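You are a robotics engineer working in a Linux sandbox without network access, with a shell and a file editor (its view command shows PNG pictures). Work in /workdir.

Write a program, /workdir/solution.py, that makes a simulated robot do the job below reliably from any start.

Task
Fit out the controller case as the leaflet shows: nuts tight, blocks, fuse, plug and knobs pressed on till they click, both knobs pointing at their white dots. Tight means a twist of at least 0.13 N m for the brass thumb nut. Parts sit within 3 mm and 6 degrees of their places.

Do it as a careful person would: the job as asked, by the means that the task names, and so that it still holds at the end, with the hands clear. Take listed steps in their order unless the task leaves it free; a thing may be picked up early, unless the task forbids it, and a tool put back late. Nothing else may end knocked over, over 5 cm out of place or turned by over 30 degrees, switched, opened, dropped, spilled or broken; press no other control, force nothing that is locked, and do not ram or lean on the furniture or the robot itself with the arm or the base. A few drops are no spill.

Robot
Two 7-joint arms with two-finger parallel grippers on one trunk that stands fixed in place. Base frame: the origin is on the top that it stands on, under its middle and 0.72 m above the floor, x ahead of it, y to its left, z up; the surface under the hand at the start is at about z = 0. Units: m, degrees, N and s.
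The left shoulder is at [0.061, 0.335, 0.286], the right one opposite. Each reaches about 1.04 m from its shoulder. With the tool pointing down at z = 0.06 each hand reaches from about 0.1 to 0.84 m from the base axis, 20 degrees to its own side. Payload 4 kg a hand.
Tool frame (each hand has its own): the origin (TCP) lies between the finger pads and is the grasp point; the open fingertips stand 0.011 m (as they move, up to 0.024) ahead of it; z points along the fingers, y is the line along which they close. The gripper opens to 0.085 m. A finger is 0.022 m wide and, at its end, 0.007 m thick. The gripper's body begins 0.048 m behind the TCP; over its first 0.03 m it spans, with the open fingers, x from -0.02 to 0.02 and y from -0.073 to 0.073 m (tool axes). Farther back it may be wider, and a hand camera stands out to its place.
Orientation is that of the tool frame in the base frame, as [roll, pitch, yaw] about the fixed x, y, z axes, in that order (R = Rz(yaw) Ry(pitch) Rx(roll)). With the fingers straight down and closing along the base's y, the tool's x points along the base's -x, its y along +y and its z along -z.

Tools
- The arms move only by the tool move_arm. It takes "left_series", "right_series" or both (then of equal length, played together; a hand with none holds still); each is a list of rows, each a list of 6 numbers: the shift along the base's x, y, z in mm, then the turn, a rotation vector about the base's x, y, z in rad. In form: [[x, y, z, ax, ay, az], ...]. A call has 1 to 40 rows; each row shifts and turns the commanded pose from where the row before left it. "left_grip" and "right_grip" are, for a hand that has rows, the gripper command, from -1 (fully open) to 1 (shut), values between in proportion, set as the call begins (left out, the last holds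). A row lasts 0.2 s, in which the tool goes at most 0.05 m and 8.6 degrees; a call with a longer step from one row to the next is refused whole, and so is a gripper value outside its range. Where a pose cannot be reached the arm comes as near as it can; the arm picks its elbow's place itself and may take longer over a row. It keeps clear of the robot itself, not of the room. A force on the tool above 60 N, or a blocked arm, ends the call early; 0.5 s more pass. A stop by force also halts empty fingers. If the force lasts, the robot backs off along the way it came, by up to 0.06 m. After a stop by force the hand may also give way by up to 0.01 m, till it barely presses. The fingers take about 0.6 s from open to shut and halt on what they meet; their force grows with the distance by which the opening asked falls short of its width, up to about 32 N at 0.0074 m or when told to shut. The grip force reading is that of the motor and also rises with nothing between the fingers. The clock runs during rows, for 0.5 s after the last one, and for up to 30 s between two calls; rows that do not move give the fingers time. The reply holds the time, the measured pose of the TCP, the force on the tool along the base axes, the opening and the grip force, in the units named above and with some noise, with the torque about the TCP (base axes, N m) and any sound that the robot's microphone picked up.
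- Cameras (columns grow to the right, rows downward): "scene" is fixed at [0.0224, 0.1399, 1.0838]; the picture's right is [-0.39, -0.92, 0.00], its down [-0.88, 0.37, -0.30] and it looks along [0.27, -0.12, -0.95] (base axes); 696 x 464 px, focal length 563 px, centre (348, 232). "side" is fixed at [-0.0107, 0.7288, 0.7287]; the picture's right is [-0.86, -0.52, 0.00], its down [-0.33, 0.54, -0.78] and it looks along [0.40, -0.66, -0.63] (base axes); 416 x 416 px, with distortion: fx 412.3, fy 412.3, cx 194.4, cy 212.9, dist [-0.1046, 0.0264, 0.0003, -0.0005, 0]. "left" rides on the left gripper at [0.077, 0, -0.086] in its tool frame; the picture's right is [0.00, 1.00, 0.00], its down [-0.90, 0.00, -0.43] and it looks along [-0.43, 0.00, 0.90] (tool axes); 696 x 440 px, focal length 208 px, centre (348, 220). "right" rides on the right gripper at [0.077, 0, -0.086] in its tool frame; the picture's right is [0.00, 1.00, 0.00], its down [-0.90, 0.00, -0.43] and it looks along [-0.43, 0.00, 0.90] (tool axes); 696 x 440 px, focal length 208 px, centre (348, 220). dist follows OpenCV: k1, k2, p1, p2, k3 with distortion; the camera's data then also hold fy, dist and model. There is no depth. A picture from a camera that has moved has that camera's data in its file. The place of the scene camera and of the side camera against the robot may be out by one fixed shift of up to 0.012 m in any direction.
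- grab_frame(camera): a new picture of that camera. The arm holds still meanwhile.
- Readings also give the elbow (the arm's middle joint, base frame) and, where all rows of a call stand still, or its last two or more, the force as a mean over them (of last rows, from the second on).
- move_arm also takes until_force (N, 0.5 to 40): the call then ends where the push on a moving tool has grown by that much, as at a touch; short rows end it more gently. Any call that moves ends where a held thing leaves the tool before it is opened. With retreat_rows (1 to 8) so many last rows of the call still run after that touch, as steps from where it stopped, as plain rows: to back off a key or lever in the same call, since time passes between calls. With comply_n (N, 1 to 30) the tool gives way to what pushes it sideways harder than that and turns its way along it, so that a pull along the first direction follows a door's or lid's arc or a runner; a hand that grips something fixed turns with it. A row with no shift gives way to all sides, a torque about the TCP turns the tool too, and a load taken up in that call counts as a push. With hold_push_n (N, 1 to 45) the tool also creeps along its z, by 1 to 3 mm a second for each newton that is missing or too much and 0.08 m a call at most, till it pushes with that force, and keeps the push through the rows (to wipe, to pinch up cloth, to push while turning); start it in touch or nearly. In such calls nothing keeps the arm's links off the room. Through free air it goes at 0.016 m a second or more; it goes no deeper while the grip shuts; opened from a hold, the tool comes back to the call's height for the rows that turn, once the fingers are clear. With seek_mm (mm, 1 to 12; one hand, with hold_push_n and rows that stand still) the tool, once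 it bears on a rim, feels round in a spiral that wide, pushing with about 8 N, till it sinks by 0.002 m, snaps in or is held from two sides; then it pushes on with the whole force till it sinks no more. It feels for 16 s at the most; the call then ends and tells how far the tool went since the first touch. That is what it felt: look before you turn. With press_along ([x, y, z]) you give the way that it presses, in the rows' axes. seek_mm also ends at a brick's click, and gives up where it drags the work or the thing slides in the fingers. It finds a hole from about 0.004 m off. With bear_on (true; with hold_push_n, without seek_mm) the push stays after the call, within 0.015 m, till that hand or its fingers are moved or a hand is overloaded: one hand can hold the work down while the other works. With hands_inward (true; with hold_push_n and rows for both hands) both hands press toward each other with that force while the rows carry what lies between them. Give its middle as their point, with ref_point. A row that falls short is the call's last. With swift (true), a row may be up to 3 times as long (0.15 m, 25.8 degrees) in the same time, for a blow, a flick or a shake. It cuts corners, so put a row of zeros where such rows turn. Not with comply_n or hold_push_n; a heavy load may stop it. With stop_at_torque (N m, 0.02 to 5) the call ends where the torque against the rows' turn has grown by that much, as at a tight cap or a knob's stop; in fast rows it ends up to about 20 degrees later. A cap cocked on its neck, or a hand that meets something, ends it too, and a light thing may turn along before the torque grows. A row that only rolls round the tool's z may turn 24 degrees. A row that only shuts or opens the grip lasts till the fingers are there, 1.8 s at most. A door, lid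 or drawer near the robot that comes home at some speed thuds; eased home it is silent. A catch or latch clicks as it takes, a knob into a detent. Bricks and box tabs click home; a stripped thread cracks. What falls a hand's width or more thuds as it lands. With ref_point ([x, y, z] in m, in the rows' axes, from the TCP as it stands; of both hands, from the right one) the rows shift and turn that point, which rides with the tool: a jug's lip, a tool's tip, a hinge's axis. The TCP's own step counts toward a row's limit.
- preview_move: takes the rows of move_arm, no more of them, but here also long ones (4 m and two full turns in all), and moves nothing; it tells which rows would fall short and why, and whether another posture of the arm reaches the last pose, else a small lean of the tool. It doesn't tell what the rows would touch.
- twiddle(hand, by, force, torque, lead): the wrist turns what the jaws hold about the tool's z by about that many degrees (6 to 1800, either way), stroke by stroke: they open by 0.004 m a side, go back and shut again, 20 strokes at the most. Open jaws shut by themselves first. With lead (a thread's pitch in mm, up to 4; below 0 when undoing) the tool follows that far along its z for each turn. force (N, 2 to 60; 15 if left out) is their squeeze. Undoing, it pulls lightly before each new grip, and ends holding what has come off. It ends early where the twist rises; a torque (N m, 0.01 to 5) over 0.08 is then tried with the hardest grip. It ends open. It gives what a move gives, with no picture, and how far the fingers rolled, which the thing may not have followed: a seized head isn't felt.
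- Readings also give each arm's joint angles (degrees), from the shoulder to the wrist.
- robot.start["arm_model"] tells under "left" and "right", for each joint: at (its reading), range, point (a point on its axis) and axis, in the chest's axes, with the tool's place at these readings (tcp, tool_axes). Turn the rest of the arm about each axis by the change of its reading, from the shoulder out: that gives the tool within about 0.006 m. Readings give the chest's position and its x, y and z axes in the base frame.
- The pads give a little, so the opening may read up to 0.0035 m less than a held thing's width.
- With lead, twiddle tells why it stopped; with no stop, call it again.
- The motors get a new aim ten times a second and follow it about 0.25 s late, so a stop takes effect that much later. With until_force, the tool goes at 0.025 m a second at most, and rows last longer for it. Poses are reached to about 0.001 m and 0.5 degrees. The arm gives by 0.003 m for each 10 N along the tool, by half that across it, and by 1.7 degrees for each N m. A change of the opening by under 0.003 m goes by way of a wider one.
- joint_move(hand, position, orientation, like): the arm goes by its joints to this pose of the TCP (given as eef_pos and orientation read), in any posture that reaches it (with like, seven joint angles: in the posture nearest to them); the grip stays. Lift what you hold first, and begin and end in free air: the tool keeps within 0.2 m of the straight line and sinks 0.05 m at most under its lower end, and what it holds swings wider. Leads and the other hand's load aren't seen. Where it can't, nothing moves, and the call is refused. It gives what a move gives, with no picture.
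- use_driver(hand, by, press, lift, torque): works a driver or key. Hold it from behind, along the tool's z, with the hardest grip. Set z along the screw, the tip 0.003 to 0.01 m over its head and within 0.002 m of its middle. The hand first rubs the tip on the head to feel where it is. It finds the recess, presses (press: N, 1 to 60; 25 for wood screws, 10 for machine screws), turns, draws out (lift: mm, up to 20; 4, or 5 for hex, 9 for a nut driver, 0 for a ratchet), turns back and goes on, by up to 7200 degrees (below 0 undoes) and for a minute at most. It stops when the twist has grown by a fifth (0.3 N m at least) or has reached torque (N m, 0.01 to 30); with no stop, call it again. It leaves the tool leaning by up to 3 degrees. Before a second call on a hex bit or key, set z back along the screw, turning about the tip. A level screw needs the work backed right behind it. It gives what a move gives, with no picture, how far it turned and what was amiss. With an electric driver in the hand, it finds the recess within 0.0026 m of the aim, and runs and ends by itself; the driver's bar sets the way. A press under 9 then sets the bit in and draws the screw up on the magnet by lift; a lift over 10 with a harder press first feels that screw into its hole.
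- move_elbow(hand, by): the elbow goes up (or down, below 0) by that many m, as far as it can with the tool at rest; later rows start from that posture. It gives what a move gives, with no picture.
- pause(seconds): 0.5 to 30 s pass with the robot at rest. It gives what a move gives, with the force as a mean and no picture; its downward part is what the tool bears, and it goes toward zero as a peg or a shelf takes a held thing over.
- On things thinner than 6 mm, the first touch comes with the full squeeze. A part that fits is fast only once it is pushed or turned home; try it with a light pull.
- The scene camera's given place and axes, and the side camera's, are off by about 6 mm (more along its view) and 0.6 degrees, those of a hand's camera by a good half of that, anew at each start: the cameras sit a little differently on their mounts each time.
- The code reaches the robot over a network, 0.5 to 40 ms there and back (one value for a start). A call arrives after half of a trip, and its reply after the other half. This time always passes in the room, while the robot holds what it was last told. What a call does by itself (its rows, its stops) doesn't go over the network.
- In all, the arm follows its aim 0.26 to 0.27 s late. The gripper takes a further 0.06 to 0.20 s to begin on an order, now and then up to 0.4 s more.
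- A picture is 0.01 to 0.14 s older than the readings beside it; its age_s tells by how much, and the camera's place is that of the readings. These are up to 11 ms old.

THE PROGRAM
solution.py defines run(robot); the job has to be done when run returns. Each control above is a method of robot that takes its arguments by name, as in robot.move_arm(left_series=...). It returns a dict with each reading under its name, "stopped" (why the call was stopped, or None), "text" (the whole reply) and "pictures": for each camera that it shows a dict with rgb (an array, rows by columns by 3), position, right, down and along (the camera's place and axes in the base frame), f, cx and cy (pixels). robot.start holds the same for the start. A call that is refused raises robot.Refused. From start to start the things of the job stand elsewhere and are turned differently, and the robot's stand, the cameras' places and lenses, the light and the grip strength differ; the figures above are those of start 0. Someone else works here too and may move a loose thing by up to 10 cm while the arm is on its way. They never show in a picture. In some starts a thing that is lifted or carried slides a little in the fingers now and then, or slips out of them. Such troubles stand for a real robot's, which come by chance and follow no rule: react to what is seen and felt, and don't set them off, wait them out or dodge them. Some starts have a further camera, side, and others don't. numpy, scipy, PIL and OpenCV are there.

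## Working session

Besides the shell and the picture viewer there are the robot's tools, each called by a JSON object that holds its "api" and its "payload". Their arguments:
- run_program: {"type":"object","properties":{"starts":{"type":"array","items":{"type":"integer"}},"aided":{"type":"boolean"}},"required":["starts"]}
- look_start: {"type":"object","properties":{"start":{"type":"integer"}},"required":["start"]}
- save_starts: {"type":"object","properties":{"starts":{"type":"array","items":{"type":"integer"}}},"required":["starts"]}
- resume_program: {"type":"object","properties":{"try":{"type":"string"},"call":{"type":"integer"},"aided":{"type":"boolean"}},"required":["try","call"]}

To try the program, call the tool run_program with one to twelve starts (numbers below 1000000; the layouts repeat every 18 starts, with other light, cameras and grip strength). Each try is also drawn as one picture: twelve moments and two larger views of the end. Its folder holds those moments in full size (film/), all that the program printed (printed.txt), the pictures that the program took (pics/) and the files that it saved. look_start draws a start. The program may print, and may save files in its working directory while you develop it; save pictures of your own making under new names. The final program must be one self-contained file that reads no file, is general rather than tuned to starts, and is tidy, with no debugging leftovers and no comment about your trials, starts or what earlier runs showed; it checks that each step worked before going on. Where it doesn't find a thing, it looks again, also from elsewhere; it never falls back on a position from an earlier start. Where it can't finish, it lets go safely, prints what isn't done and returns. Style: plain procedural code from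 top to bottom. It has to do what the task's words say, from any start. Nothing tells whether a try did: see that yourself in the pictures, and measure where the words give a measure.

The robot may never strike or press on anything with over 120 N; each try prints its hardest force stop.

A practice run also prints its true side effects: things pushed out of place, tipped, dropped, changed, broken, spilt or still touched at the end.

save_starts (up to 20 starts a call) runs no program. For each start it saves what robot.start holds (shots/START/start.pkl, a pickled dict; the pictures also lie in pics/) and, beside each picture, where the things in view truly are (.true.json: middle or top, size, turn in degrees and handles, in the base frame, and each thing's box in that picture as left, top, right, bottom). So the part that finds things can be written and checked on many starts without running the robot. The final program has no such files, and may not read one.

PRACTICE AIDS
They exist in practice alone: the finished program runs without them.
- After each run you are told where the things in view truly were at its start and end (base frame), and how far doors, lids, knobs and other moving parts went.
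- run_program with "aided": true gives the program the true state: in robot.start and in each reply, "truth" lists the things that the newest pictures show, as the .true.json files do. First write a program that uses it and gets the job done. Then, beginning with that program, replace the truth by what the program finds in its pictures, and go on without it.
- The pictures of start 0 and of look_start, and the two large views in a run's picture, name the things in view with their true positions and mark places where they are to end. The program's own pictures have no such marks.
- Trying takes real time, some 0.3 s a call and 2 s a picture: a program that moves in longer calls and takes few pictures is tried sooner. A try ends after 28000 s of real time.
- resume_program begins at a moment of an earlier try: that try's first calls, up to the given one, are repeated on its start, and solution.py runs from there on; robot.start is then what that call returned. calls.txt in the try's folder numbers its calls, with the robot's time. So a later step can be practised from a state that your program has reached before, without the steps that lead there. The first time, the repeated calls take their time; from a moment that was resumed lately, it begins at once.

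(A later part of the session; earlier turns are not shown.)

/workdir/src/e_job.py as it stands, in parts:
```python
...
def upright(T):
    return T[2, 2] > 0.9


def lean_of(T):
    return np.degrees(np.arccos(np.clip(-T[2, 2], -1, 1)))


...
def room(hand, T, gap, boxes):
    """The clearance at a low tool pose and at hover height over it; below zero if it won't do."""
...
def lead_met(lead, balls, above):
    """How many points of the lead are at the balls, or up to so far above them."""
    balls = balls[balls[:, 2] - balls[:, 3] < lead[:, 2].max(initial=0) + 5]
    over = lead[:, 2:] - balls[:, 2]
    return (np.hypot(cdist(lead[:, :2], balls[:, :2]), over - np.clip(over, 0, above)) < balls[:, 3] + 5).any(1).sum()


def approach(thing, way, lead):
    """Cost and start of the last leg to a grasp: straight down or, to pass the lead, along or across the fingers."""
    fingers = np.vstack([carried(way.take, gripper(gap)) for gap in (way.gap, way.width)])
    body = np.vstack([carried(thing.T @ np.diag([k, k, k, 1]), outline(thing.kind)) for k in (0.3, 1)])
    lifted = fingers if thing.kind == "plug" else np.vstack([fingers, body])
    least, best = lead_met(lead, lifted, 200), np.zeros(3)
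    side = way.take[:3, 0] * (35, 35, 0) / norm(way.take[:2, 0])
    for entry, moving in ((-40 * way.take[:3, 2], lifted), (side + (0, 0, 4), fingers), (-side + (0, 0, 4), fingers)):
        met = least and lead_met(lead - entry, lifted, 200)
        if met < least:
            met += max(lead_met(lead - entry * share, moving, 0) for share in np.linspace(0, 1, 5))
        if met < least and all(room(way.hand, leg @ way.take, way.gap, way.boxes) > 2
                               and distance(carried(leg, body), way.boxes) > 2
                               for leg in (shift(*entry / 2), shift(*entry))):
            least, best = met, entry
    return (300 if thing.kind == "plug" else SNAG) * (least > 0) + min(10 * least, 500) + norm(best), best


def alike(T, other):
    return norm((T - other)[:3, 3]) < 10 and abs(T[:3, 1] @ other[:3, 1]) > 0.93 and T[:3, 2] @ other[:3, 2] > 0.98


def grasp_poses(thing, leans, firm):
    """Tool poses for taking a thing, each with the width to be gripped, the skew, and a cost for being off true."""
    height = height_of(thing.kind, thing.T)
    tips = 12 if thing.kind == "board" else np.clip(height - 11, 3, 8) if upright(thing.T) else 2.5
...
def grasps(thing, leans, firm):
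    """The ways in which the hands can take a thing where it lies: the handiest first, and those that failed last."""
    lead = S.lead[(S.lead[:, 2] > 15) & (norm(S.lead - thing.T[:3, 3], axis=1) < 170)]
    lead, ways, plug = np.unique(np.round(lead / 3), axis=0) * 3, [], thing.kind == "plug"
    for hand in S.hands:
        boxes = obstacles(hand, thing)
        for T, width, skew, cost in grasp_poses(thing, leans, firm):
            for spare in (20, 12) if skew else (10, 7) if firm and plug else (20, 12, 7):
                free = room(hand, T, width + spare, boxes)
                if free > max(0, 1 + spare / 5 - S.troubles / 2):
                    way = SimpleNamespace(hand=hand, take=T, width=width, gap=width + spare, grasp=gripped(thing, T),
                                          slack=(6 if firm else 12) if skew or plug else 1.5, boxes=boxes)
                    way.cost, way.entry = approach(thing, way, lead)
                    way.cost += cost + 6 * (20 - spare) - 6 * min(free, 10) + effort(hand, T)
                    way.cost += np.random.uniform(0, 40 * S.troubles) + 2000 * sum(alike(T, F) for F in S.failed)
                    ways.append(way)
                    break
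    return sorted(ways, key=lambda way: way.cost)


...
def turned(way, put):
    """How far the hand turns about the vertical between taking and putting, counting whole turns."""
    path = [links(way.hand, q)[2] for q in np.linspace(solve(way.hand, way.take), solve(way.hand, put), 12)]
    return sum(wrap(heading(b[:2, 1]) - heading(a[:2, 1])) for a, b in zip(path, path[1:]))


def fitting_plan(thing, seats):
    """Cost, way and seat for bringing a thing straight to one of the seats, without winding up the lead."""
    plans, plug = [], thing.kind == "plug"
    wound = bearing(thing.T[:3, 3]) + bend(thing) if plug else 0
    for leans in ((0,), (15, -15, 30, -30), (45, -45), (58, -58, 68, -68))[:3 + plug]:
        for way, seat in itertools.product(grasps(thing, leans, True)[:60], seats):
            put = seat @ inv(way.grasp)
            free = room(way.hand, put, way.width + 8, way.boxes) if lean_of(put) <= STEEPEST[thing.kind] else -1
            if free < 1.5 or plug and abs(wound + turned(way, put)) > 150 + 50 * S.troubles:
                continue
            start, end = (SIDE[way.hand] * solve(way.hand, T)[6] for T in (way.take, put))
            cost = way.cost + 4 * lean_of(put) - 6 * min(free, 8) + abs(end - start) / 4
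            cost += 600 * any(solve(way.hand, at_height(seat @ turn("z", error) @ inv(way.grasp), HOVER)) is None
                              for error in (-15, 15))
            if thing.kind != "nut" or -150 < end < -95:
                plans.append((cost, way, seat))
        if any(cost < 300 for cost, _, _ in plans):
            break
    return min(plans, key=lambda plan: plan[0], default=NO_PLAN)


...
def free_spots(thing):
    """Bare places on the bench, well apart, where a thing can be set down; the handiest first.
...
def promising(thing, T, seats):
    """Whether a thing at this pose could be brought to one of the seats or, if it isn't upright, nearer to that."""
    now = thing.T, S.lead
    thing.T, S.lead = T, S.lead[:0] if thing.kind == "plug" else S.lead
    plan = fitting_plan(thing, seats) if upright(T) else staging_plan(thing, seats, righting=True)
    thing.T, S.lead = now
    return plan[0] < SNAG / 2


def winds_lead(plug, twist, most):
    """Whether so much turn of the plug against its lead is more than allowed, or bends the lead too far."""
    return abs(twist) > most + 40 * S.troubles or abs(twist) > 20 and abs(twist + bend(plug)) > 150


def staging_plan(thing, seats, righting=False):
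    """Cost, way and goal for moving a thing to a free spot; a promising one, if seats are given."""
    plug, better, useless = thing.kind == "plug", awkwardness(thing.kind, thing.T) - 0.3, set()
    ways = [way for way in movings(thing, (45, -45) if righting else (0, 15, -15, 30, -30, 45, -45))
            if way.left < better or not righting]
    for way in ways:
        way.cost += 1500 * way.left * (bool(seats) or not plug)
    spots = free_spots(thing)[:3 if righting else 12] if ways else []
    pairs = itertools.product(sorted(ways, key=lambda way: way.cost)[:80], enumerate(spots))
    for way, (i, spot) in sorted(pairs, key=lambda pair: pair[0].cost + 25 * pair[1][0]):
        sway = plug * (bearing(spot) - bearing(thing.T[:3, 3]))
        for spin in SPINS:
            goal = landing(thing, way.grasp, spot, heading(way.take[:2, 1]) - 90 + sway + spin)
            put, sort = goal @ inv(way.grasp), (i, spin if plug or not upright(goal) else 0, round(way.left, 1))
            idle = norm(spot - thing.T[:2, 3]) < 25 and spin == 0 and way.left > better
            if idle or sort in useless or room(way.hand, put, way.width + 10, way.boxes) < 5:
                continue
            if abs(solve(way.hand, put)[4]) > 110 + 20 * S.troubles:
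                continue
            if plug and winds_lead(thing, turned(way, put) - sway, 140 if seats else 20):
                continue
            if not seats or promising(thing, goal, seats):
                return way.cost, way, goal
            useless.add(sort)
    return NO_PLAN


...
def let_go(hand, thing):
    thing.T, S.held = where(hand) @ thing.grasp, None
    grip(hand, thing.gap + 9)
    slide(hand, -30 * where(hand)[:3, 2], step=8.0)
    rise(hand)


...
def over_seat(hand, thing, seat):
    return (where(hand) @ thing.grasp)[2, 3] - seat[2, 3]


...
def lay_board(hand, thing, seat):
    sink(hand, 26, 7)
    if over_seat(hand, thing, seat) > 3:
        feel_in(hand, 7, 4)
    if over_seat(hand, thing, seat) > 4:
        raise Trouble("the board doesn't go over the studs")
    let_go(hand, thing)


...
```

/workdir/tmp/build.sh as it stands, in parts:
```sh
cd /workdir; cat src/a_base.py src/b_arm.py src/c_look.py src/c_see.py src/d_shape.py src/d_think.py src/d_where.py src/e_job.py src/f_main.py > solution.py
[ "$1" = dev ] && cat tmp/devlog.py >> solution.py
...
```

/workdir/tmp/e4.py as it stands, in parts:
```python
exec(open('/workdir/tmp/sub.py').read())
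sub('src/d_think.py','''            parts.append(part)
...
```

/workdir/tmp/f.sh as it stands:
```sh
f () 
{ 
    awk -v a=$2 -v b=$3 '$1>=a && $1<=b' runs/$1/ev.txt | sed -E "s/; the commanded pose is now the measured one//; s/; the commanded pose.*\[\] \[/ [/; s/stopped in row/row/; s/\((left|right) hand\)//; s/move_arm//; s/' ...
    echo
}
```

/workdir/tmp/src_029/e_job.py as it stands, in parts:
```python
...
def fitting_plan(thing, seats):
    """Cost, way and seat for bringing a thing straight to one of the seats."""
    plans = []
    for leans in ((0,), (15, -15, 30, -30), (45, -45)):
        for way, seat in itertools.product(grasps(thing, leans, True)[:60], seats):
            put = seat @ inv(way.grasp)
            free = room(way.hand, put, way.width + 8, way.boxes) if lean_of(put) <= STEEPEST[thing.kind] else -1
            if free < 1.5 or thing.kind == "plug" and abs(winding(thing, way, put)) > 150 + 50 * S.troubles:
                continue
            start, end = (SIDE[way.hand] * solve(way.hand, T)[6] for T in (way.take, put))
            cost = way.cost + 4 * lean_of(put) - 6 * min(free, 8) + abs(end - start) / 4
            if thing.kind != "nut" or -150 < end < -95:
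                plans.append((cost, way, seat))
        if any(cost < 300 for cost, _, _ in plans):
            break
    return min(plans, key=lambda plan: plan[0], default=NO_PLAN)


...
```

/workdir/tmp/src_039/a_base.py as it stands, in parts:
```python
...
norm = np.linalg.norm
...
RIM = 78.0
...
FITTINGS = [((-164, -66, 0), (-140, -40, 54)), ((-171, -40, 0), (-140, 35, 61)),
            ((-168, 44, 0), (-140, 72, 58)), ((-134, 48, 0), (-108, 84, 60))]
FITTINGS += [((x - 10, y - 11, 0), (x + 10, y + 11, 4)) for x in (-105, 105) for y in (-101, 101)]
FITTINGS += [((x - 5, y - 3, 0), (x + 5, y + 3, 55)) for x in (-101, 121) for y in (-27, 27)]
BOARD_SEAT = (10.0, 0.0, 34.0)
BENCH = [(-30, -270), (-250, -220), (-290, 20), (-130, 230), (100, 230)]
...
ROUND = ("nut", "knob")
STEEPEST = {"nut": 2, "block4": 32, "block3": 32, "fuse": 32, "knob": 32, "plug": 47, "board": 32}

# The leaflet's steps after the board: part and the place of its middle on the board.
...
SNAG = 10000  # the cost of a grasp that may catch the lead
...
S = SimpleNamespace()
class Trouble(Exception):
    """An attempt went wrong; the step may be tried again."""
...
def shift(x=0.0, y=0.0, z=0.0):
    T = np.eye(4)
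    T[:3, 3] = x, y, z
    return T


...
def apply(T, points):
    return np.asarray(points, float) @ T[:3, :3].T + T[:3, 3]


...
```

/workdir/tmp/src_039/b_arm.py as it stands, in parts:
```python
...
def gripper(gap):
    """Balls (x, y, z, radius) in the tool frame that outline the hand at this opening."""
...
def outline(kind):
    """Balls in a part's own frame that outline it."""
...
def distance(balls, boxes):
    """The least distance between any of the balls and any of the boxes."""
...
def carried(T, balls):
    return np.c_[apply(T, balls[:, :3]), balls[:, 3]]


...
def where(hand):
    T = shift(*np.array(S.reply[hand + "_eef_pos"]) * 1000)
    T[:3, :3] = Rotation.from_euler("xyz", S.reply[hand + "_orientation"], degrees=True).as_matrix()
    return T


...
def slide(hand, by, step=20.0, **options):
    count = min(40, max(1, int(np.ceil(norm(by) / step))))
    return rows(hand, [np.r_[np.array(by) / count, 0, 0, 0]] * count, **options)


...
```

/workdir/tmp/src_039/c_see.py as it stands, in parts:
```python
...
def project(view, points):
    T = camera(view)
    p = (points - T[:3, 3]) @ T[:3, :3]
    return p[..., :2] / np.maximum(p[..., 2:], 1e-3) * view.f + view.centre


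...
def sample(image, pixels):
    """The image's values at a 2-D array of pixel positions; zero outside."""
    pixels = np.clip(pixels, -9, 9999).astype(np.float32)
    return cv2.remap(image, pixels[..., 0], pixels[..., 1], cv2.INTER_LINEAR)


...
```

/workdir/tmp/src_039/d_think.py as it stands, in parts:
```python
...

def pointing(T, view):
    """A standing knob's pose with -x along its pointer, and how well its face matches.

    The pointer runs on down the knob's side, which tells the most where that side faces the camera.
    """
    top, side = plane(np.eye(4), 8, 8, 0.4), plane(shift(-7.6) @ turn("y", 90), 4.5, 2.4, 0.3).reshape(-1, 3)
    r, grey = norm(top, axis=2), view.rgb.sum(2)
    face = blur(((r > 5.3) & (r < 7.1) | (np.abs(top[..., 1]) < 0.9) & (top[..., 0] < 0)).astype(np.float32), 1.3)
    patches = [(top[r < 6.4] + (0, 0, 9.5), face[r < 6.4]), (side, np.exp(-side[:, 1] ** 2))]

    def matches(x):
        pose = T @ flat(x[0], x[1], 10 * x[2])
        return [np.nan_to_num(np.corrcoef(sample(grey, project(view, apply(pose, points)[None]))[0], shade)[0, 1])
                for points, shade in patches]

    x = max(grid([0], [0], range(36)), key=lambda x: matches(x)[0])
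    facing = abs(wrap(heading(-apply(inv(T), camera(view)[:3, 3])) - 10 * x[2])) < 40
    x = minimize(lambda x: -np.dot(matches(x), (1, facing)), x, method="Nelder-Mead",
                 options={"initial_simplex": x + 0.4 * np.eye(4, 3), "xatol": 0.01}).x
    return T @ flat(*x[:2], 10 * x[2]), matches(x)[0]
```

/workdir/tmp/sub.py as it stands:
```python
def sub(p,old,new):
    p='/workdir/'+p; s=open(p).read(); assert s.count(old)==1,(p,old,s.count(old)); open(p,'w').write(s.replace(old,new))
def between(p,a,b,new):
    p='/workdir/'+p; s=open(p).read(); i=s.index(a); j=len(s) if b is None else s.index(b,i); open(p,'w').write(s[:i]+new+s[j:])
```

View /workdir/tmp/a.png

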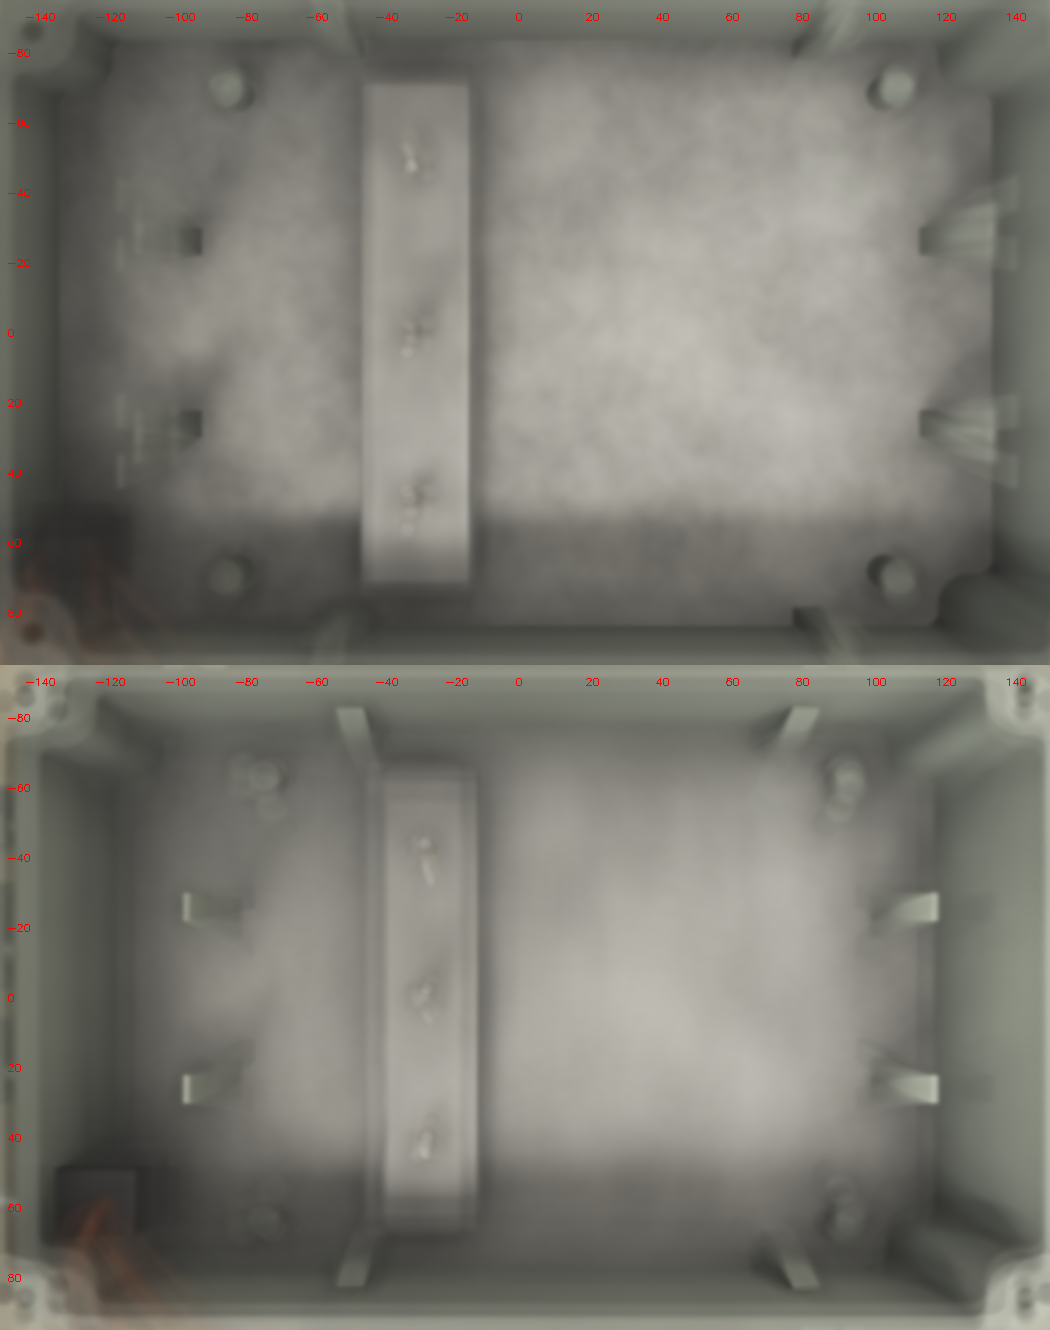

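```bash
cd /workdir; source tmp/f.sh; grep -n "PRINT" runs/039_start91/ev.txt | cut -c1-120; t=$(grep "no hand" runs/039_start91/ev.txt | head -1 | cut -d' ' -f1); f 039_start91 $((t-70)) $((t+190)) | grep -v twist | cut -c1-160 | head -60; f 039_start94 150 330 | cut -c1-160 | head -30
```

```text
19:126 PRINT nut: the nut slipped out of the fingers
94:696 PRINT nut: the nut slipped out of the fingers
134:1118 PRINT nut: no hand can take the nut where it lies
139:1130 PRINT nut: no hand can take the nut where it lies
144:1140 PRINT nut: no hand can take the nut where it lies
149:1152 PRINT nut: no hand can take the nut where it lies
185:1444 PRINT block4: the block4 slipped out of the fingers
271:1934 PRINT The case is fitted out.
1063 {stop_at_torque: 0.1} -> row 14 : the torque grew by the amoun [] [707.2, -473.7, 63.5] F [-0.6, -1.0, 0.1] gap 17.9
1073 {stop_at_torque: 0.25} -> row 6 : the torque grew by the amount [] [707.0, -474.1, 63.9] F [1.4, 1.2, -0.7] gap 17.5
1082 height_seen #93 0.3 nut[707, -474, 43] y120 t0 q1.17 (err [-0.1, -0.0, 1.8] 0 tilt 0) off [-0.4, -0.4, 1.3]
1082 == fit nut
1107 survey 7 leaflet [831.0, -285.0]
1118 inspect nut [616.0, -418.0, 43.0] #101+3 -> nut[616, -418, 43] y161 t90 q0.83 (err [-0.6, -0.2, 0.8] 0 tilt 90) | others: []
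1118 plan inf
1118 staging nut None
1118 staging nut None
1118 PRINT nut: no hand can take the nut where it lies
1130 inspect nut [616.0, -418.0, 43.0] #104+3 -> nut[616, -418, 43] y158 t90 q0.79 (err [-0.5, -0.1, 0.8] 0 tilt 90) | others: []
1130 plan inf
1130 staging nut None
1130 staging nut None
1130 PRINT nut: no hand can take the nut where it lies
1140 inspect nut [616.0, -418.0, 43.0] #107+3 -> nut[617, -418, 43] y159 t90 q0.82 (err [-0.5, -0.3, 0.8] 0 tilt 90) | others: []
1140 plan inf
1140 staging nut None
1140 staging nut None
1140 PRINT nut: no hand can take the nut where it lies
1152 inspect nut [617.0, -418.0, 43.0] #110+3 -> nut[616, -418, 43] y153 t90 q0.76 (err [-1.0, -0.1, 0.8] 0 tilt 90) | others: []
1152 plan inf
1152 staging nut None
1152 staging nut None
1152 PRINT nut: no hand can take the nut where it lies
1163 inspect nut [616.0, -418.0, 43.0] #113+3 -> nut[616, -418, 43] y161 t90 q0.81 (err [-0.6, -0.2, 0.8] 0 tilt 90) | others: []
1163 plan inf
1163 staging nut (11757, right, 0, [527.0, -336.0, 9.0], -0.0, -199)
1163 pick nut right lean 0 cost 11757 w15 g22 across -19 [8.0, 0.0, 19.4] e [0.0, 0.0, 0.0]
1173 confirm #116 right lean 0 nut[616, -419, 43] y157 t90 q0.91 (err [-0.8, -1.1, 0.8] 0 tilt 90) moved [-0.1, -0.8, 0.0] 
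1176 {until_force: 5} -> row 10 : the force on the tool change [] [612.5, -427.2, 65.4] F [-0.2, -0.4, 1.6] gap 21.6
1178 shut 15.5 [612.7, -427.3, 65.9]
1186 {until_force: 3} -> row 7 : the force on the tool changed [] [523.0, -344.2, 32.6] F [-0.2, 0.2, 0.8] gap 15.5
1199 inspect nut [526.0, -336.0, 10.0] #117+3 -> nut[527, -333, 9] y162 t90 q0.83 (err [0.1, 0.5, -0.2] 0 tilt 90) | others: []
1199 plan inf
1199 staging nut (534, right, 45, [512.0, -266.0, 10.0], 1.0, -198)
1199 pick nut right lean 45 cost 534 w18 g38 across 72 [1.3, 0.0, 24.8] e [0.0, 0.0, 0.0]
1215 confirm #120 right lean 45 nut[528, -333, 9] y161 t90 q1.29 (err [1.0, 0.0, -0.2] 0 tilt 90) moved [0.9, -0.4, 0.0] 
1220 shut 18.0 [513.0, -327.9, 27.0]
1224 REFUSED [20.0, 11.0, 4.0, 140.0, 136.0, 41.0, 11.0] [-1.0, 50.0, 0.0, 45.0, -13.0, 121.0, 162.0]
1238 {until_force: 3} -> row 8 : the force on the tool changed [] [529.4, -270.4, 25.1] F [0.4, -0.2, 0.9] gap 18.0
1254 inspect nut [512.0, -265.0, 9.0] #121+3 -> nut[512, -265, 8] y-9 t0 q1.53 (err [-0.8, 0.3, -0.5] 0 tilt 0) | others: []
1254 pick nut right lean 0 cost -42 w18 g38 across -45 [0.0, 0.0, 20.5] e [0.0, 0.0, 0.0]
1266 confirm #124 right lean 0 nut[512, -265, 8] y-9 t0 q1.67 (err [-0.7, 0.2, -0.5] 0 tilt 0) moved [0.0, -0.1, 0.0] 
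1271 shut 18.0 [512.8, -265.2, 28.1]
1281 check_hold #125 right lean 0 nut[644, -412, 66] y45 t5 q1.11 (err [0.2, -2.3, -1.9] 0 tilt 1) moved [-1.9, -0.0, 1.2] pitch -5.2 believed err [-0.2, -0.4, 
1283 {until_force: 3} -> row 6 : the force on the tool changed [] [643.6, -410.3, 66.4] F [0.7, -0.2, 0.8] gap 17.5
1290 {hold_push_n: 4, stop_at_torque: 0.2} -> None [] [643.6, -410.1, 65.9] F [-0.7, 0.6, 3.8] gap 17.5
1292 {until_force: 4} -> row 6 : the force on the tool changed [] [643.6, -410.1, 65.9] F [2.7, 1.3, -0.1] gap 17.1

150 {until_force: 3} -> row 1 : the force on the tool changed [] [375.4, -269.0, 55.2] F [1.4, 1.5, 0.7] gap 34.0
162 inspect board [375.0, -270.0, 38.0] #23+3 -> board[375, -269, 18] y1 t0 q1.81 (err [0.1, -0.2, 0.2] -0 tilt 0) | others: []
162 pick board right lean 0 cost -41 w34 g54 across 1 [-0.0, 0.0, 17.7] e [0.0, 0.0, 0.0]
168 confirm #26 right lean 0 board[375, -270, 18] y1 t0 q1.81 (err [-0.2, -0.7, 0.2] -0 tilt 0) moved [-0.2, -0.5, 0.0] 
174 shut 34.1 [373.7, -268.8, 35.8]
181 check_hold #27 right lean 0 board[418, 11, 79] y0 t0 q1.47 (err [0.6, -0.3, -0.6] 0 tilt 0) moved [0.3, 0.0, -0.4] pitch 0.3 believed err [0.4, -0.7, -0.8] 
185 {until_force: 7} -> row 9 : the force on the tool changed [] [417.2, 10.4, 66.7] F [-2.4, -3.5, 1.2] gap 34.1
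196 height_seen #30 0.3 board[417, 10, 50] y-0 t0 q1.57 (err [0.4, -0.0, 1.3] -0 tilt 0) off [0.5, -0.2, 1.1]
196 == fit nut
207 inspect nut [305.0, 349.0, 9.0] #31+3 -> nut[305, 351, 8] y180 t0 q1.42 (err [-0.2, -0.1, -0.5] 0 tilt 0) | others: []
207 plan inf
207 staging nut (8, right, 15, [415.0, 210.0, 8.0], 1.0, -180)
207 pick nut right lean 15 cost 8 w18 g38 across 15 [-2.1, 0.0, 22.8] e [0.0, 0.0, 0.0]
216 confirm #34 right lean 15 nut[305, 350, 8] y178 t0 q1.64 (err [-0.2, -0.7, -0.5] 0 tilt 0) moved [-0.1, -0.6, 0.0] 
221 shut 17.5 [306.2, 346.7, 29.5]
230 {until_force: 3} -> row 8 : the force on the tool changed [] [416.2, 207.3, 29.3] F [-0.7, -0.1, -0.1] gap 17.5
244 inspect nut [415.0, 211.0, 7.0] #35+3 -> nut[414, 212, 8] y-4 t0 q1.64 (err [-0.5, -0.4, -0.5] 0 tilt 0) | others: []
244 pick nut right lean 0 cost -54 w18 g38 across 90 [0.0, 0.0, 20.5] e [0.0, 0.0, 0.0]
253 confirm #38 right lean 0 nut[415, 211, 8] y-4 t0 q1.56 (err [0.3, -0.8, -0.5] 0 tilt 0) moved [0.9, -0.4, 0.0] 
257 shut 17.5 [415.8, 210.7, 27.4]
266 check_hold #39 right lean 1 nut[367, 10, 65] y-15 t5 q1.07 (err [2.7, -0.1, -3.1] 0 tilt 0) moved [-1.6, 0.0, 2.4] pitch -4.8 believed err [1.0, 0.1, -0.6] 
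268 {until_force: 3} -> row 6 : the force on the tool changed [] [366.6, 9.6, 65.5] F [0.1, -1.3, 0.8] gap 17.5
275 {hold_push_n: 4, stop_at_torque: 0.2} -> None [] [364.8, 11.0, 64.7] F [-1.3, 0.9, 5.3] gap 17.5
277 {until_force: 4} -> row 5 : the force on the tool changed [] [364.8, 11.0, 64.7] F [0.5, 0.8, -0.5] gap 17.5
```

```bash
cd /workdir; source tmp/f.sh; f 039_start94 90 150 | cut -c1-170 | head; f 039_start91 100 215 | cut -c1-170 | head -20;  f 039_start91 660 830 | cut -c1-170 | head -30
```

```text
97 inspect board [387.0, -226.0, 18.0] #18+3 -> board[378, -250, 18] y-109 t0 q1.78 (err [0.6, -0.2, 0.2] -0 tilt 0) | others: []
97 pick board right lean 0 cost -29 w34 g54 across -109 [0.0, 0.0, 17.7] e [0.0, 0.0, 0.0]
109 confirm #21 right lean 0 board[377, -249, 18] y-109 t0 q1.72 (err [0.2, 0.5, 0.2] -0 tilt 0) moved [-0.4, 0.7, 0.0] 
114 shut 34.0 [378.3, -248.0, 35.3]
125 check_hold #22 right lean 0 board[418, 10, 80] y-0 t0 q0.46 (err [0.5, -0.2, 22.0] 0 tilt 1) moved [0.3, 0.0, -1.1] pitch 0.6 believed err [-0.5, -0.3, 21.0] -0 tilt 
127 {until_force: 7} -> row 2 : the force on the tool changed [] [417.3, 10.3, 87.4] F [-0.3, -1.0, -1.9] gap 34.0
144 {hold_push_n: 7, seek_mm: 4} -> None [] [416.9, 9.7, 86.4] F [-1.1, 0.3, 5.9] gap 34.0
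144 PRINT board: the board doesnt go over the studs
150 {until_force: 3} -> row 1 : the force on the tool changed [] [375.4, -269.0, 55.2] F [1.4, 1.5, 0.7] gap 34.0

108 inspect nut [565.0, -202.0, 9.0] #20+3 -> nut[565, -203, 8] y-2 t0 q1.48 (err [-0.4, -0.2, -0.5] 0 tilt 0) | others: []
108 plan inf
108 staging nut (6, right, 15, [569.0, -265.0, 7.0], 1.0, 43)
108 pick nut right lean 15 cost 6 w18 g38 across -105 [2.1, 0.0, 22.8] e [0.0, 0.0, 0.0]
118 confirm #23 right lean 15 nut[565, -203, 8] y-1 t0 q1.27 (err [-0.3, -0.2, -0.5] 0 tilt 0) moved [0.1, -0.1, 0.0] 
122 shut 18.0 [568.5, -202.7, 30.0]
126 slip at [571.0, -204.0, 140.0] (, 0.0, slide, rise, pick)
126 PRINT nut: the nut slipped out of the fingers
136 inspect nut [568.0, -203.0, 10.0] #24+3 -> None | others: []
148 inspect nut [623.0, -214.0, 8.0] #27+3 -> nut[623, -214, 8] y178 t180 q1.18 (err [0.2, 0.1, -0.5] 0 tilt 180) | others: []
148 plan inf
148 staging nut None
188 inspect plug [662.0, -211.0, 9.0] #30+3 -> plug[662, -211, 9] y74 t0 q1.24 (err [-0.6, 0.3, 0.0] 1 tilt 1) | others: []
188 staging plug (114, right, 0, [573.0, -249.0, 9.0], 1.0, -266)
188 pick plug right lean 0 cost 114 w21 g28 across 164 [4.0, 0.0, 22.0] e [0.0, 0.0, 0.0]
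200 confirm #33 right lean 0 plug[663, -211, 9] y71 t0 q1.23 (err [-0.3, -0.1, 0.0] -2 tilt 1) moved [0.3, -0.4, 0.0] 
205 shut 20.9 [663.4, -206.8, 31.9]
214 {until_force: 3} -> row 8 : the force on the tool changed [] [572.3, -244.3, 31.7] F [0.5, 0.2, 0.8] gap 20.9

674 confirm #72 right lean 45 nut[624, -214, 8] y3 t180 q1.04 (err [1.1, -0.3, -0.5] 0 tilt 180) moved [1.2, -0.1, 0.0] 
678 shut 17.1 [609.7, -222.1, 27.1]
681 REFUSED [-6.0, 33.0, -7.0, 122.0, -128.0, 22.0, -25.0] [-14.0, 44.0, 0.0, 93.0, -56.0, 58.0, 127.0]
681 REFUSED [-6.0, 33.0, -7.0, 122.0, -128.0, 22.0, -25.0] [-10.0, 35.0, -4.0, 108.0, -92.0, 42.0, 51.0]
681 REFUSED [-6.0, 33.0, -7.0, 122.0, -128.0, 22.0, -25.0] [-10.0, 30.0, -4.0, 108.0, -92.0, 44.0, 51.0]
681 REFUSED [-6.0, 33.0, -7.0, 122.0, -128.0, 22.0, -25.0] [-10.0, 18.0, -4.0, 108.0, -92.0, 50.0, 51.0]
684 REFUSED [-6.0, 18.0, -7.0, 122.0, -128.0, 30.0, -25.0] [-14.0, 29.0, 0.0, 93.0, -56.0, 66.0, 127.0]
685 REFUSED [-4.0, 18.0, -8.0, 118.0, -128.0, 30.0, -26.0] [-14.0, 44.0, 0.0, 93.0, -56.0, 58.0, 127.0]
686 REFUSED [-6.0, 16.0, -8.0, 110.0, -127.0, 33.0, -28.0] [-14.0, 44.0, 0.0, 93.0, -56.0, 58.0, 127.0]
689 REFUSED [-20.0, 4.0, -0.0, 110.0, -126.0, 26.0, -59.0] [-14.0, 44.0, 0.0, 93.0, -56.0, 58.0, 127.0]
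689 REFUSED [-20.0, 4.0, -0.0, 110.0, -126.0, 26.0, -59.0] [-25.0, 36.0, 0.0, 103.0, -56.0, 57.0, 116.0]
691 REFUSED [-33.0, 27.0, 0.0, 96.0, -126.0, 32.0, -69.0] [-34.0, 36.0, 0.0, 64.0, -56.0, 33.0, 154.0]
693 REFUSED [-35.0, 26.0, 2.0, 93.0, -126.0, 33.0, -68.0] [-18.0, 43.0, 0.0, 94.0, -56.0, 58.0, 123.0]
696 slip at [570.0, -280.0, 195.0] (joint_move, 0.0, swing, <genexpr>, travel)
696 PRINT nut: the nut slipped out of the fingers
714 inspect nut [585.0, -266.0, 10.0] #73+3 -> None | others: [nut[575, -134, 8] y3 t0 q0.97 (err [-0.6, 0.4, -0.5] 0 tilt 0)]
724 inspect nut [518.0, -362.0, 8.0] #76+3 -> nut[518, -362, 8] y6 t0 q1.53 (err [-0.4, 0.1, -0.5] 0 tilt 0) | others: []
724 pick nut right lean 0 cost -23 w18 g38 across 30 [0.0, 0.0, 20.5] e [0.0, 0.0, 0.0]
733 confirm #79 right lean 0 nut[518, -362, 8] y10 t0 q1.59 (err [-0.3, -0.1, -0.5] 0 tilt 0) moved [0.1, -0.1, 0.0] 
738 shut 17.7 [517.4, -362.7, 28.5]
745 check_hold #80 right lean 0 nut[676, -444, 65] y0 t6 q1.18 (err [1.4, -2.1, -2.3] 0 tilt 1) moved [-2.5, 0.0, 2.5] pitch -6.0 believed err [0.5, 0.3, 0.1] 0 tilt 1)
748 {until_force: 3} -> row 6 : the force on the tool changed [] [675.4, -442.3, 66.9] F [-0.6, 0.6, 0.4] gap 17.7
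755 {hold_push_n: 4, stop_at_torque: 0.2} -> None [] [675.6, -441.6, 66.2] F [-3.1, -1.6, 2.8] gap 17.7
757 {until_force: 4} -> row 6 : the force on the tool changed [] [675.5, -441.6, 66.2] F [0.6, -1.0, 0.3] gap 17.7
```

```bash
cd /workdir; for r in runs/03[3-9]_*; do awk -v r=$r '/pick plug/{w=$0; sub(/.*lean/,"lean",w); sub(/cost [-0-9]+ /,"",w); sub(/across.*/,"",w); p=1; next} p&&/shut/{split(w,a," "); d=$3-substr(a[3],2); if(d>1.5||d<-1.5) printf "%s %s d=%.1f; ", substr(r,6), w, d; p=0}' $r/ev.txt; done; echo
```

```text
033_start22 lean 0 w21 g41  d=6.4; 033_start22 lean 0 w21 g41  d=6.5; 033_start22 lean 0 w21 g41  d=6.6; 034_start25 lean 0 w21 g41  d=2.6; 034_start31 lean 0 w21 g41  d=8.0; 034_start31 lean 0 w21 g41  d=-8.3; 034_start31 lean 45 w21 g41  d=-19.0; 034_start31 lean 45 w21 g41  d=-19.4; 034_start31 lean 45 w21 g41  d=-19.5; 034_start31 lean 45 w21 g41  d=-19.1; 034_start31 lean 45 w21 g41  d=-19.4; 034_start31 lean 45 w21 g41  d=-19.4; 035_start31 lean 45 w21 g41  d=-19.1; 035_start31 lean 45 w21 g41  d=3.9; 036_start43 lean 45 w21 g41  d=4.6; 036_start49 lean 0 w21 g31  d=2.8; 036_start49 lean 0 w21 g31  d=-20.9; 037_start61 lean 0 w21 g31  d=-7.6; 038_start76 lean 0 w21 g31  d=5.7; 039_start94 lean 0 w21 g31  d=6.5; 039_start97 lean 45 w21 g41  d=6.5; 039_start97 lean 45 w21 g41  d=-18.7; 039_start97 lean 45 w21 g41  d=6.2; 039_start97 lean 15 w21 g41  d=1.8; 039_start97 lean 45 w21 g41  d=-2.7; 039_start97 lean 30 w21 g31  d=3.8; 
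```

```bash
cd /workdir; cat > tmp/p1.py <<'E'
exec(open('/workdir/tmp/sub.py').read())
sub('src/a_base.py','''FITTINGS += [((x - 5, y - 3, 0), (x + 5, y + 3, 55)) for x in (-101, 121) for y in (-27, 27)]
''','''FITTINGS += [((x - 3, y - 4, 0), (x + 3, y + 4, 54)) for x in (-95.5, 115.5) for y in (-26, 26)]
FITTINGS += [((x - 4, y - 2, 0), (x + 4, y + 2, 54)) for x in (-47, 81) for y in (-82, 82)]
FITTINGS += [((x - 8, y - 8, 0), (x + 8, y + 8, RIM)) for x in (-127, 127) for y in (-77, 77)]
''')
sub('src/a_base.py','''STEEPEST = {"nut": 2, "block4": 32, "block3": 32, "fuse": 32, "knob": 32, "plug": 47, "board": 32}
''','')
sub('src/e_job.py','''    for leans in ((0,), (15, -15, 30, -30), (45, -45), (58, -58, 68, -68))[:3 + plug]:''','''    for leans in ((0,), (15, -15, 30, -30), (45, -45)):''')
sub('src/e_job.py','''            free = room(way.hand, put, way.width + 8, way.boxes) if lean_of(put) <= STEEPEST[thing.kind] else -1
''','''            free = room(way.hand, put, way.width + 8, way.boxes) if lean_of(put) < steepest else -1
''')
sub('src/e_job.py','''    plans, plug = [], thing.kind == "plug"
    wound''','''    plans, plug, steepest = [], thing.kind == "plug", 2 if thing.kind == "nut" else 32
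    wound''')
between('src/e_job.py','def approach(','def alike(','''def approach(thing, way, lead):
    """Cost and start of the last leg to a grasp: straight down or, to pass the lead, along or across the fingers.

    Leaning fingers never come at the plug from above or ahead, since they would hook its lead when they turn it.
    """
    fingers = np.vstack([carried(way.take, gripper(gap)) for gap in (way.gap, way.width)])
    body = np.vstack([carried(thing.T @ np.diag([k, k, k, 1]), outline(thing.kind)) for k in (0.3, 1)])
    plug, side = thing.kind == "plug", way.take[:3, 0] * (35, 35, 0) / norm(way.take[:2, 0])
    lifted = fingers if plug else np.vstack([fingers, body])
    entries = [(-40 * way.take[:3, 2], lifted), (side + (0, 0, 4), fingers), (-side + (0, 0, 4), fingers)]
    least, best = lead_met(lead, lifted, 200), np.zeros(3)
    if plug and lean_of(way.take) > 25:
        least, entries = np.inf, [(entry, moving) for entry, moving in entries if entry @ way.take[:3, 2] < 0]
    for entry, moving in entries:
        met = least and lead_met(lead - entry, lifted, 200)
        if met < least:
            met += max(lead_met(lead - entry * share, moving, 0) for share in np.linspace(0, 1, 5))
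        if met < least and all(room(way.hand, leg @ way.take, way.gap, way.boxes) > 2
                               and distance(carried(leg, body), way.boxes) > 2
                               for leg in (shift(*entry / 2), shift(*entry))):
            least, best = met, entry
    return (300 if plug else SNAG) * (least > 0) + min(10 * least, 500) + norm(best), best


''')
sub('src/e_job.py','''    lead, ways, plug = np.unique(np.round(lead / 3), axis=0) * 3, [], thing.kind == "plug"
''','''    lead, ways, plug = np.unique(np.round(lead / 3), axis=0) * 3, [], thing.kind == "plug"
    slack = 6 if firm or plug and not upright(thing.T) else 12
''')
sub('src/e_job.py','slack=(6 if firm else 12) if skew or plug else 1.5','slack=slack if skew or plug else 1.5')
sub('src/e_job.py','''    """Whether a thing at this pose could be brought to one of the seats or, if it isn't upright, nearer to that."""
''','''    """Whether a thing at this pose could be brought to one of the seats or, if it isn't upright, nearer to that."""
    if thing.kind == "plug" and upright(T) and not upright(thing.T):
        return True
''')
sub('src/e_job.py','winds_lead(thing, turned(way, put) - sway, 140 if seats else 20)','winds_lead(thing, turned(way, put) - sway, twist)')
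sub('src/e_job.py','''    spots = free_spots(thing)[:3 if righting else 12] if ways else []
''','''    spots = free_spots(thing)[:3 if righting else 12] if ways else []
    twist = 20 if not seats else 140 if upright(thing.T) else 50
''')
sub('src/e_job.py','abs(twist) > most + 40 * S.troubles','abs(twist) > most + 15 * S.troubles')
sub('src/e_job.py','''    if over_seat(hand, thing, seat) > 4:
        raise Trouble("the board doesn't go over the studs")
''','')
sub('src/e_job.py','slide(hand, -30 * where(hand)[:3, 2], step=8.0)','slide(hand, -40 * where(hand)[:3, 2], step=8.0)')
sub('src/d_think.py','''        return [np.nan_to_num(np.corrcoef(sample(grey, project(view, apply(pose, points)[None]))[0], shade)[0, 1])
                for points, shade in patches]
''','''        return [standard(sample(grey, project(view, apply(pose, points)[None]))[0]) @ standard(shade)
                for points, shade in patches]
''')
sub('src/d_think.py','''def pointing(T, view):''','''def standard(values):
    return (values - values.mean()) / (norm(values - values.mean()) + 1e-3)


def pointing(T, view):''')
E
python tmp/p1.py; sh tmp/build.sh dev; cat tmp/t_plug.py; cat tmp/t_plan.py; cat tmp/fake.py | head -60
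```

```text
src0=open('/workdir/tmp/t_plan.py').read(); exec(src0[:src0.index('for n in map')])
rng=np.random.default_rng(int(sys.argv[1]))
for n in map(int,sys.argv[2:]):
    setup(Fake(n,globals())); S.mount={None:np.eye(4),'left':np.eye(4),'right':np.eye(4)}; S.troubles=0; S.failed=[]; S.hints={}; S.lead=np.zeros((0,3))
    board=S.case@shift(*BOARD_SEAT); plug=[t for t in S.things if t.kind=='plug'][0]; T0=plug.T
    S.fitted=[SimpleNamespace(kind=k,T=board@shift(*p)) for k,p in [('board',SINK)]+STEPS[:-1]]; S.things=[plug]; seat=board@shift(*STEPS[-1][1])
    S.working=S.hands[0]; S.rest={h:rest_posture(h) for h in SIDE}; S.clutter=np.zeros((1,2)); out=[]; t0=time.time()
    for name,R in (('0',None),('U',np.eye(4)),('B',turn('y',90)),('B',turn('y',90)),('C',turn('y',-90)),('D',turn('x',90)),('D',turn('x',-90)),('E',turn('x',180))):
        b=rng.uniform(25,120); p=apply(S.case,SWITCH+rng.uniform(170,240)*np.array([np.cos(np.radians(b)),np.sin(np.radians(b)),0]))
        plug.T=T0 if R is None else flat(*p[:2],heading(S.case[:2,0])+b+rng.uniform(-120,120),height_of('plug',R)/2+6*(name=='C'))@R
        if distance(np.r_[plug.T[:3,3],15][None],fixtures())<0 and R is not None: continue
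        s=name+':'
        for k in range(4):
            c,w,g=fitting_plan(plug,[seat])
            if w: s+=f"{w.hand[0]}{lean_of(w.take):.0f}/{lean_of(g@inv(w.grasp)):.0f}"; break
            c,w,g=staging_plan(plug,[seat])
            if not w: s+='~'; c,w,g=staging_plan(plug,[])
            if not w: s+='NONE'; break
            s+=f"[{w.hand[0]}{lean_of(w.take):.0f} a{awkwardness('plug',g):.1f} d{norm((g-plug.T)[:2,3]):.0f}]"; plug.T=g
        out.append(s)
    print(n,'  '.join(out),round(time.time()-t0),flush=True)
import sys,pickle,time; sys.path.insert(0,'/workdir/tmp')
exec(''.join(open(f'/workdir/src/{n}.py').read() for n in 'a_base b_arm c_look c_see d_shape d_think d_where e_job'.split()))
from truth import things
from fake import Fake
KIND={'circuit board':'board','brass thumb nut':'nut','four-way terminal block':'block4','three-way terminal block':'block3','pointer knob':'knob','cube fuse':'fuse','switch plug':'plug'}
src=open('/workdir/tmp/aided.py').read()
exec(src[src.index('def tlist'):src.index('TAG=')]); exec(src[src.index('def bare'):src.index('    LOG.append(dict(tag=\'start\'')])
S.clutter=grid(np.arange(-100,150,20),np.arange(-900,900,20))
def take_picture(h): return SimpleNamespace(hand=h,given=where(h)@shift(*LENS))
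for n in map(int,sys.argv[1:]):
    setup(Fake(n,globals())); S.mount={None:np.eye(4),'left':np.eye(4),'right':np.eye(4)}; lf=S.leaflet; S.troubles=0; S.failed=[]; S.hints={}; S.leaflet=None; th=S.things; S.things=[]
    out=[str([len(case_views(h)) for h in S.hands]),str([len(look_around(apply(S.case,(*p,0)),(340,),1)) for p in BENCH]).replace(', ','')]; S.leaflet=lf; S.things=th
    S.board=S.case@shift(*BOARD_SEAT); t0=time.time()
    pl=[t for t in S.things if t.kind=='plug'][0]; cl=S.clutter; S.clutter=np.vstack([cl]+[t.T[:2,3] for t in S.things]); st=staging_plan(pl,[]); S.clutter=cl; out.append('PARK '+(f"{st[1].hand[0]}{lean_of(st[1].take):.0f} b{bearing(st[2][:3,3]):.0f} r{norm(st[2][:3,3]-apply(S.case,SWITCH)):.0f} aside{min(norm((swung_lead(pl,st[2][:3,3])-t.T[:3,3])[:,:2],axis=1).min() for t in S.things if t is not pl):.0f} {st[2][2,2]:.0f} |" if st[1] else 'NONE'))
    for kind,place in [('board',SINK)]+STEPS:
        seat=S.board@shift(*place); seats=[seat@turn('z',y) for y in {"nut": range(0, 360, 15), "block4": (0, 180), "block3": (0, 180), "fuse": (0, 180)}.get(kind, (0,))]
        thing=min([t for t in S.things if t.kind==kind],key=lambda t:norm(t.T[:3,3]-S.case[:3,3]))
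        nv=len(look_around(thing.T[:3,3],(215,280),3))
        p=fitting_plan(thing,seats)
        if p[1] is None:
            st=staging_plan(thing,seats)
            if st[1]: out.append(f"[{st[1].hand[0]}{lean_of(st[1].take):.0f} {st[2][0,3]:.0f},{st[2][1,3]:.0f},{st[2][2,2]:.1f}]"); thing.T=st[2]; p=fitting_plan(thing,seats)
        thing.T=seat; n2=len(look_around(seat[:3,3],(230,),2))
        out.append(f"{kind[:2]}{'' if nv==3 else '!%d'%nv}{'' if n2==2 else '?%d'%n2}:"+('NONE' if p[1] is None else f"{p[1].hand[0]}{lean_of(p[1].take):.0f}/{lean_of(p[2]@inv(p[1].grasp)):.0f}"+(f"g{p[1].gap-p[1].width}" if p[1].gap-p[1].width<20 else '')))
        S.things = [other for other in S.things if other is not thing]; S.fitted.append(thing)
    print(n,' '.join(out),round(time.time()-t0),flush=True)
import sys,pickle,numpy as np
sys.path.insert(0,'/workdir/tmp')
from truth import things
from scipy.spatial.transform import Rotation
class Fake:
    class Refused(Exception): pass
    def __init__(s,n,g):
        s.g=g; s.start=pickle.load(open(f'/workdir/shots/{n}/start.pkl','rb')); s.start['truth']=things(n); s.r=dict(s.start); s.r['text']=''
    def put(s,h,T,q):
        s.r=dict(s.r); s.r[h+'_eef_pos']=list(T[:3,3]/1000); s.r[h+'_orientation']=list(Rotation.from_matrix(T[:3,:3]).as_euler('xyz',degrees=True)); s.r[h+'_joint angles']=list(q)
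    def joint_move(s,hand,position,orientation,like):
        s.r['time_s']+=1+np.abs(np.array(like)-s.r[hand+'_joint angles']).max()/20
        s.put(hand,s.g['links'](hand,np.array(like))[2],like); return s.r
    def move_arm(s,**k):
        for h in ('left','right'):
            if h+'_series' in k:
                T=s.g['where'](h)
                for row in k[h+'_series']:
                    T[:3,3]+=row[:3]; T[:3,:3]=Rotation.from_rotvec(row[3:]).as_matrix()@T[:3,:3]
                q=s.g['solve'](h,T)
                if q is None: print('FAKE: unreachable row'); q=s.r[h+'_joint angles']
                s.put(h,T,q); s.r['time_s']+=0.5+0.2*len(k[h+'_series'])
                if h+'_grip' in k: s.r[h+'_finger_gap']=0.0425*(1-k[h+'_grip'])
        return s.r
    def grab_frame(s,camera): return dict(pictures=s.start['pictures'],truth=s.start['truth'])
if __name__=='__main__':
    import os; os.chdir('/workdir/tmp')
    for n in map(int,sys.argv[1:]):
        g={}; exec(open('/workdir/solution.py').read(),g); print('=====',n); g['run'](Fake(n,g))
```

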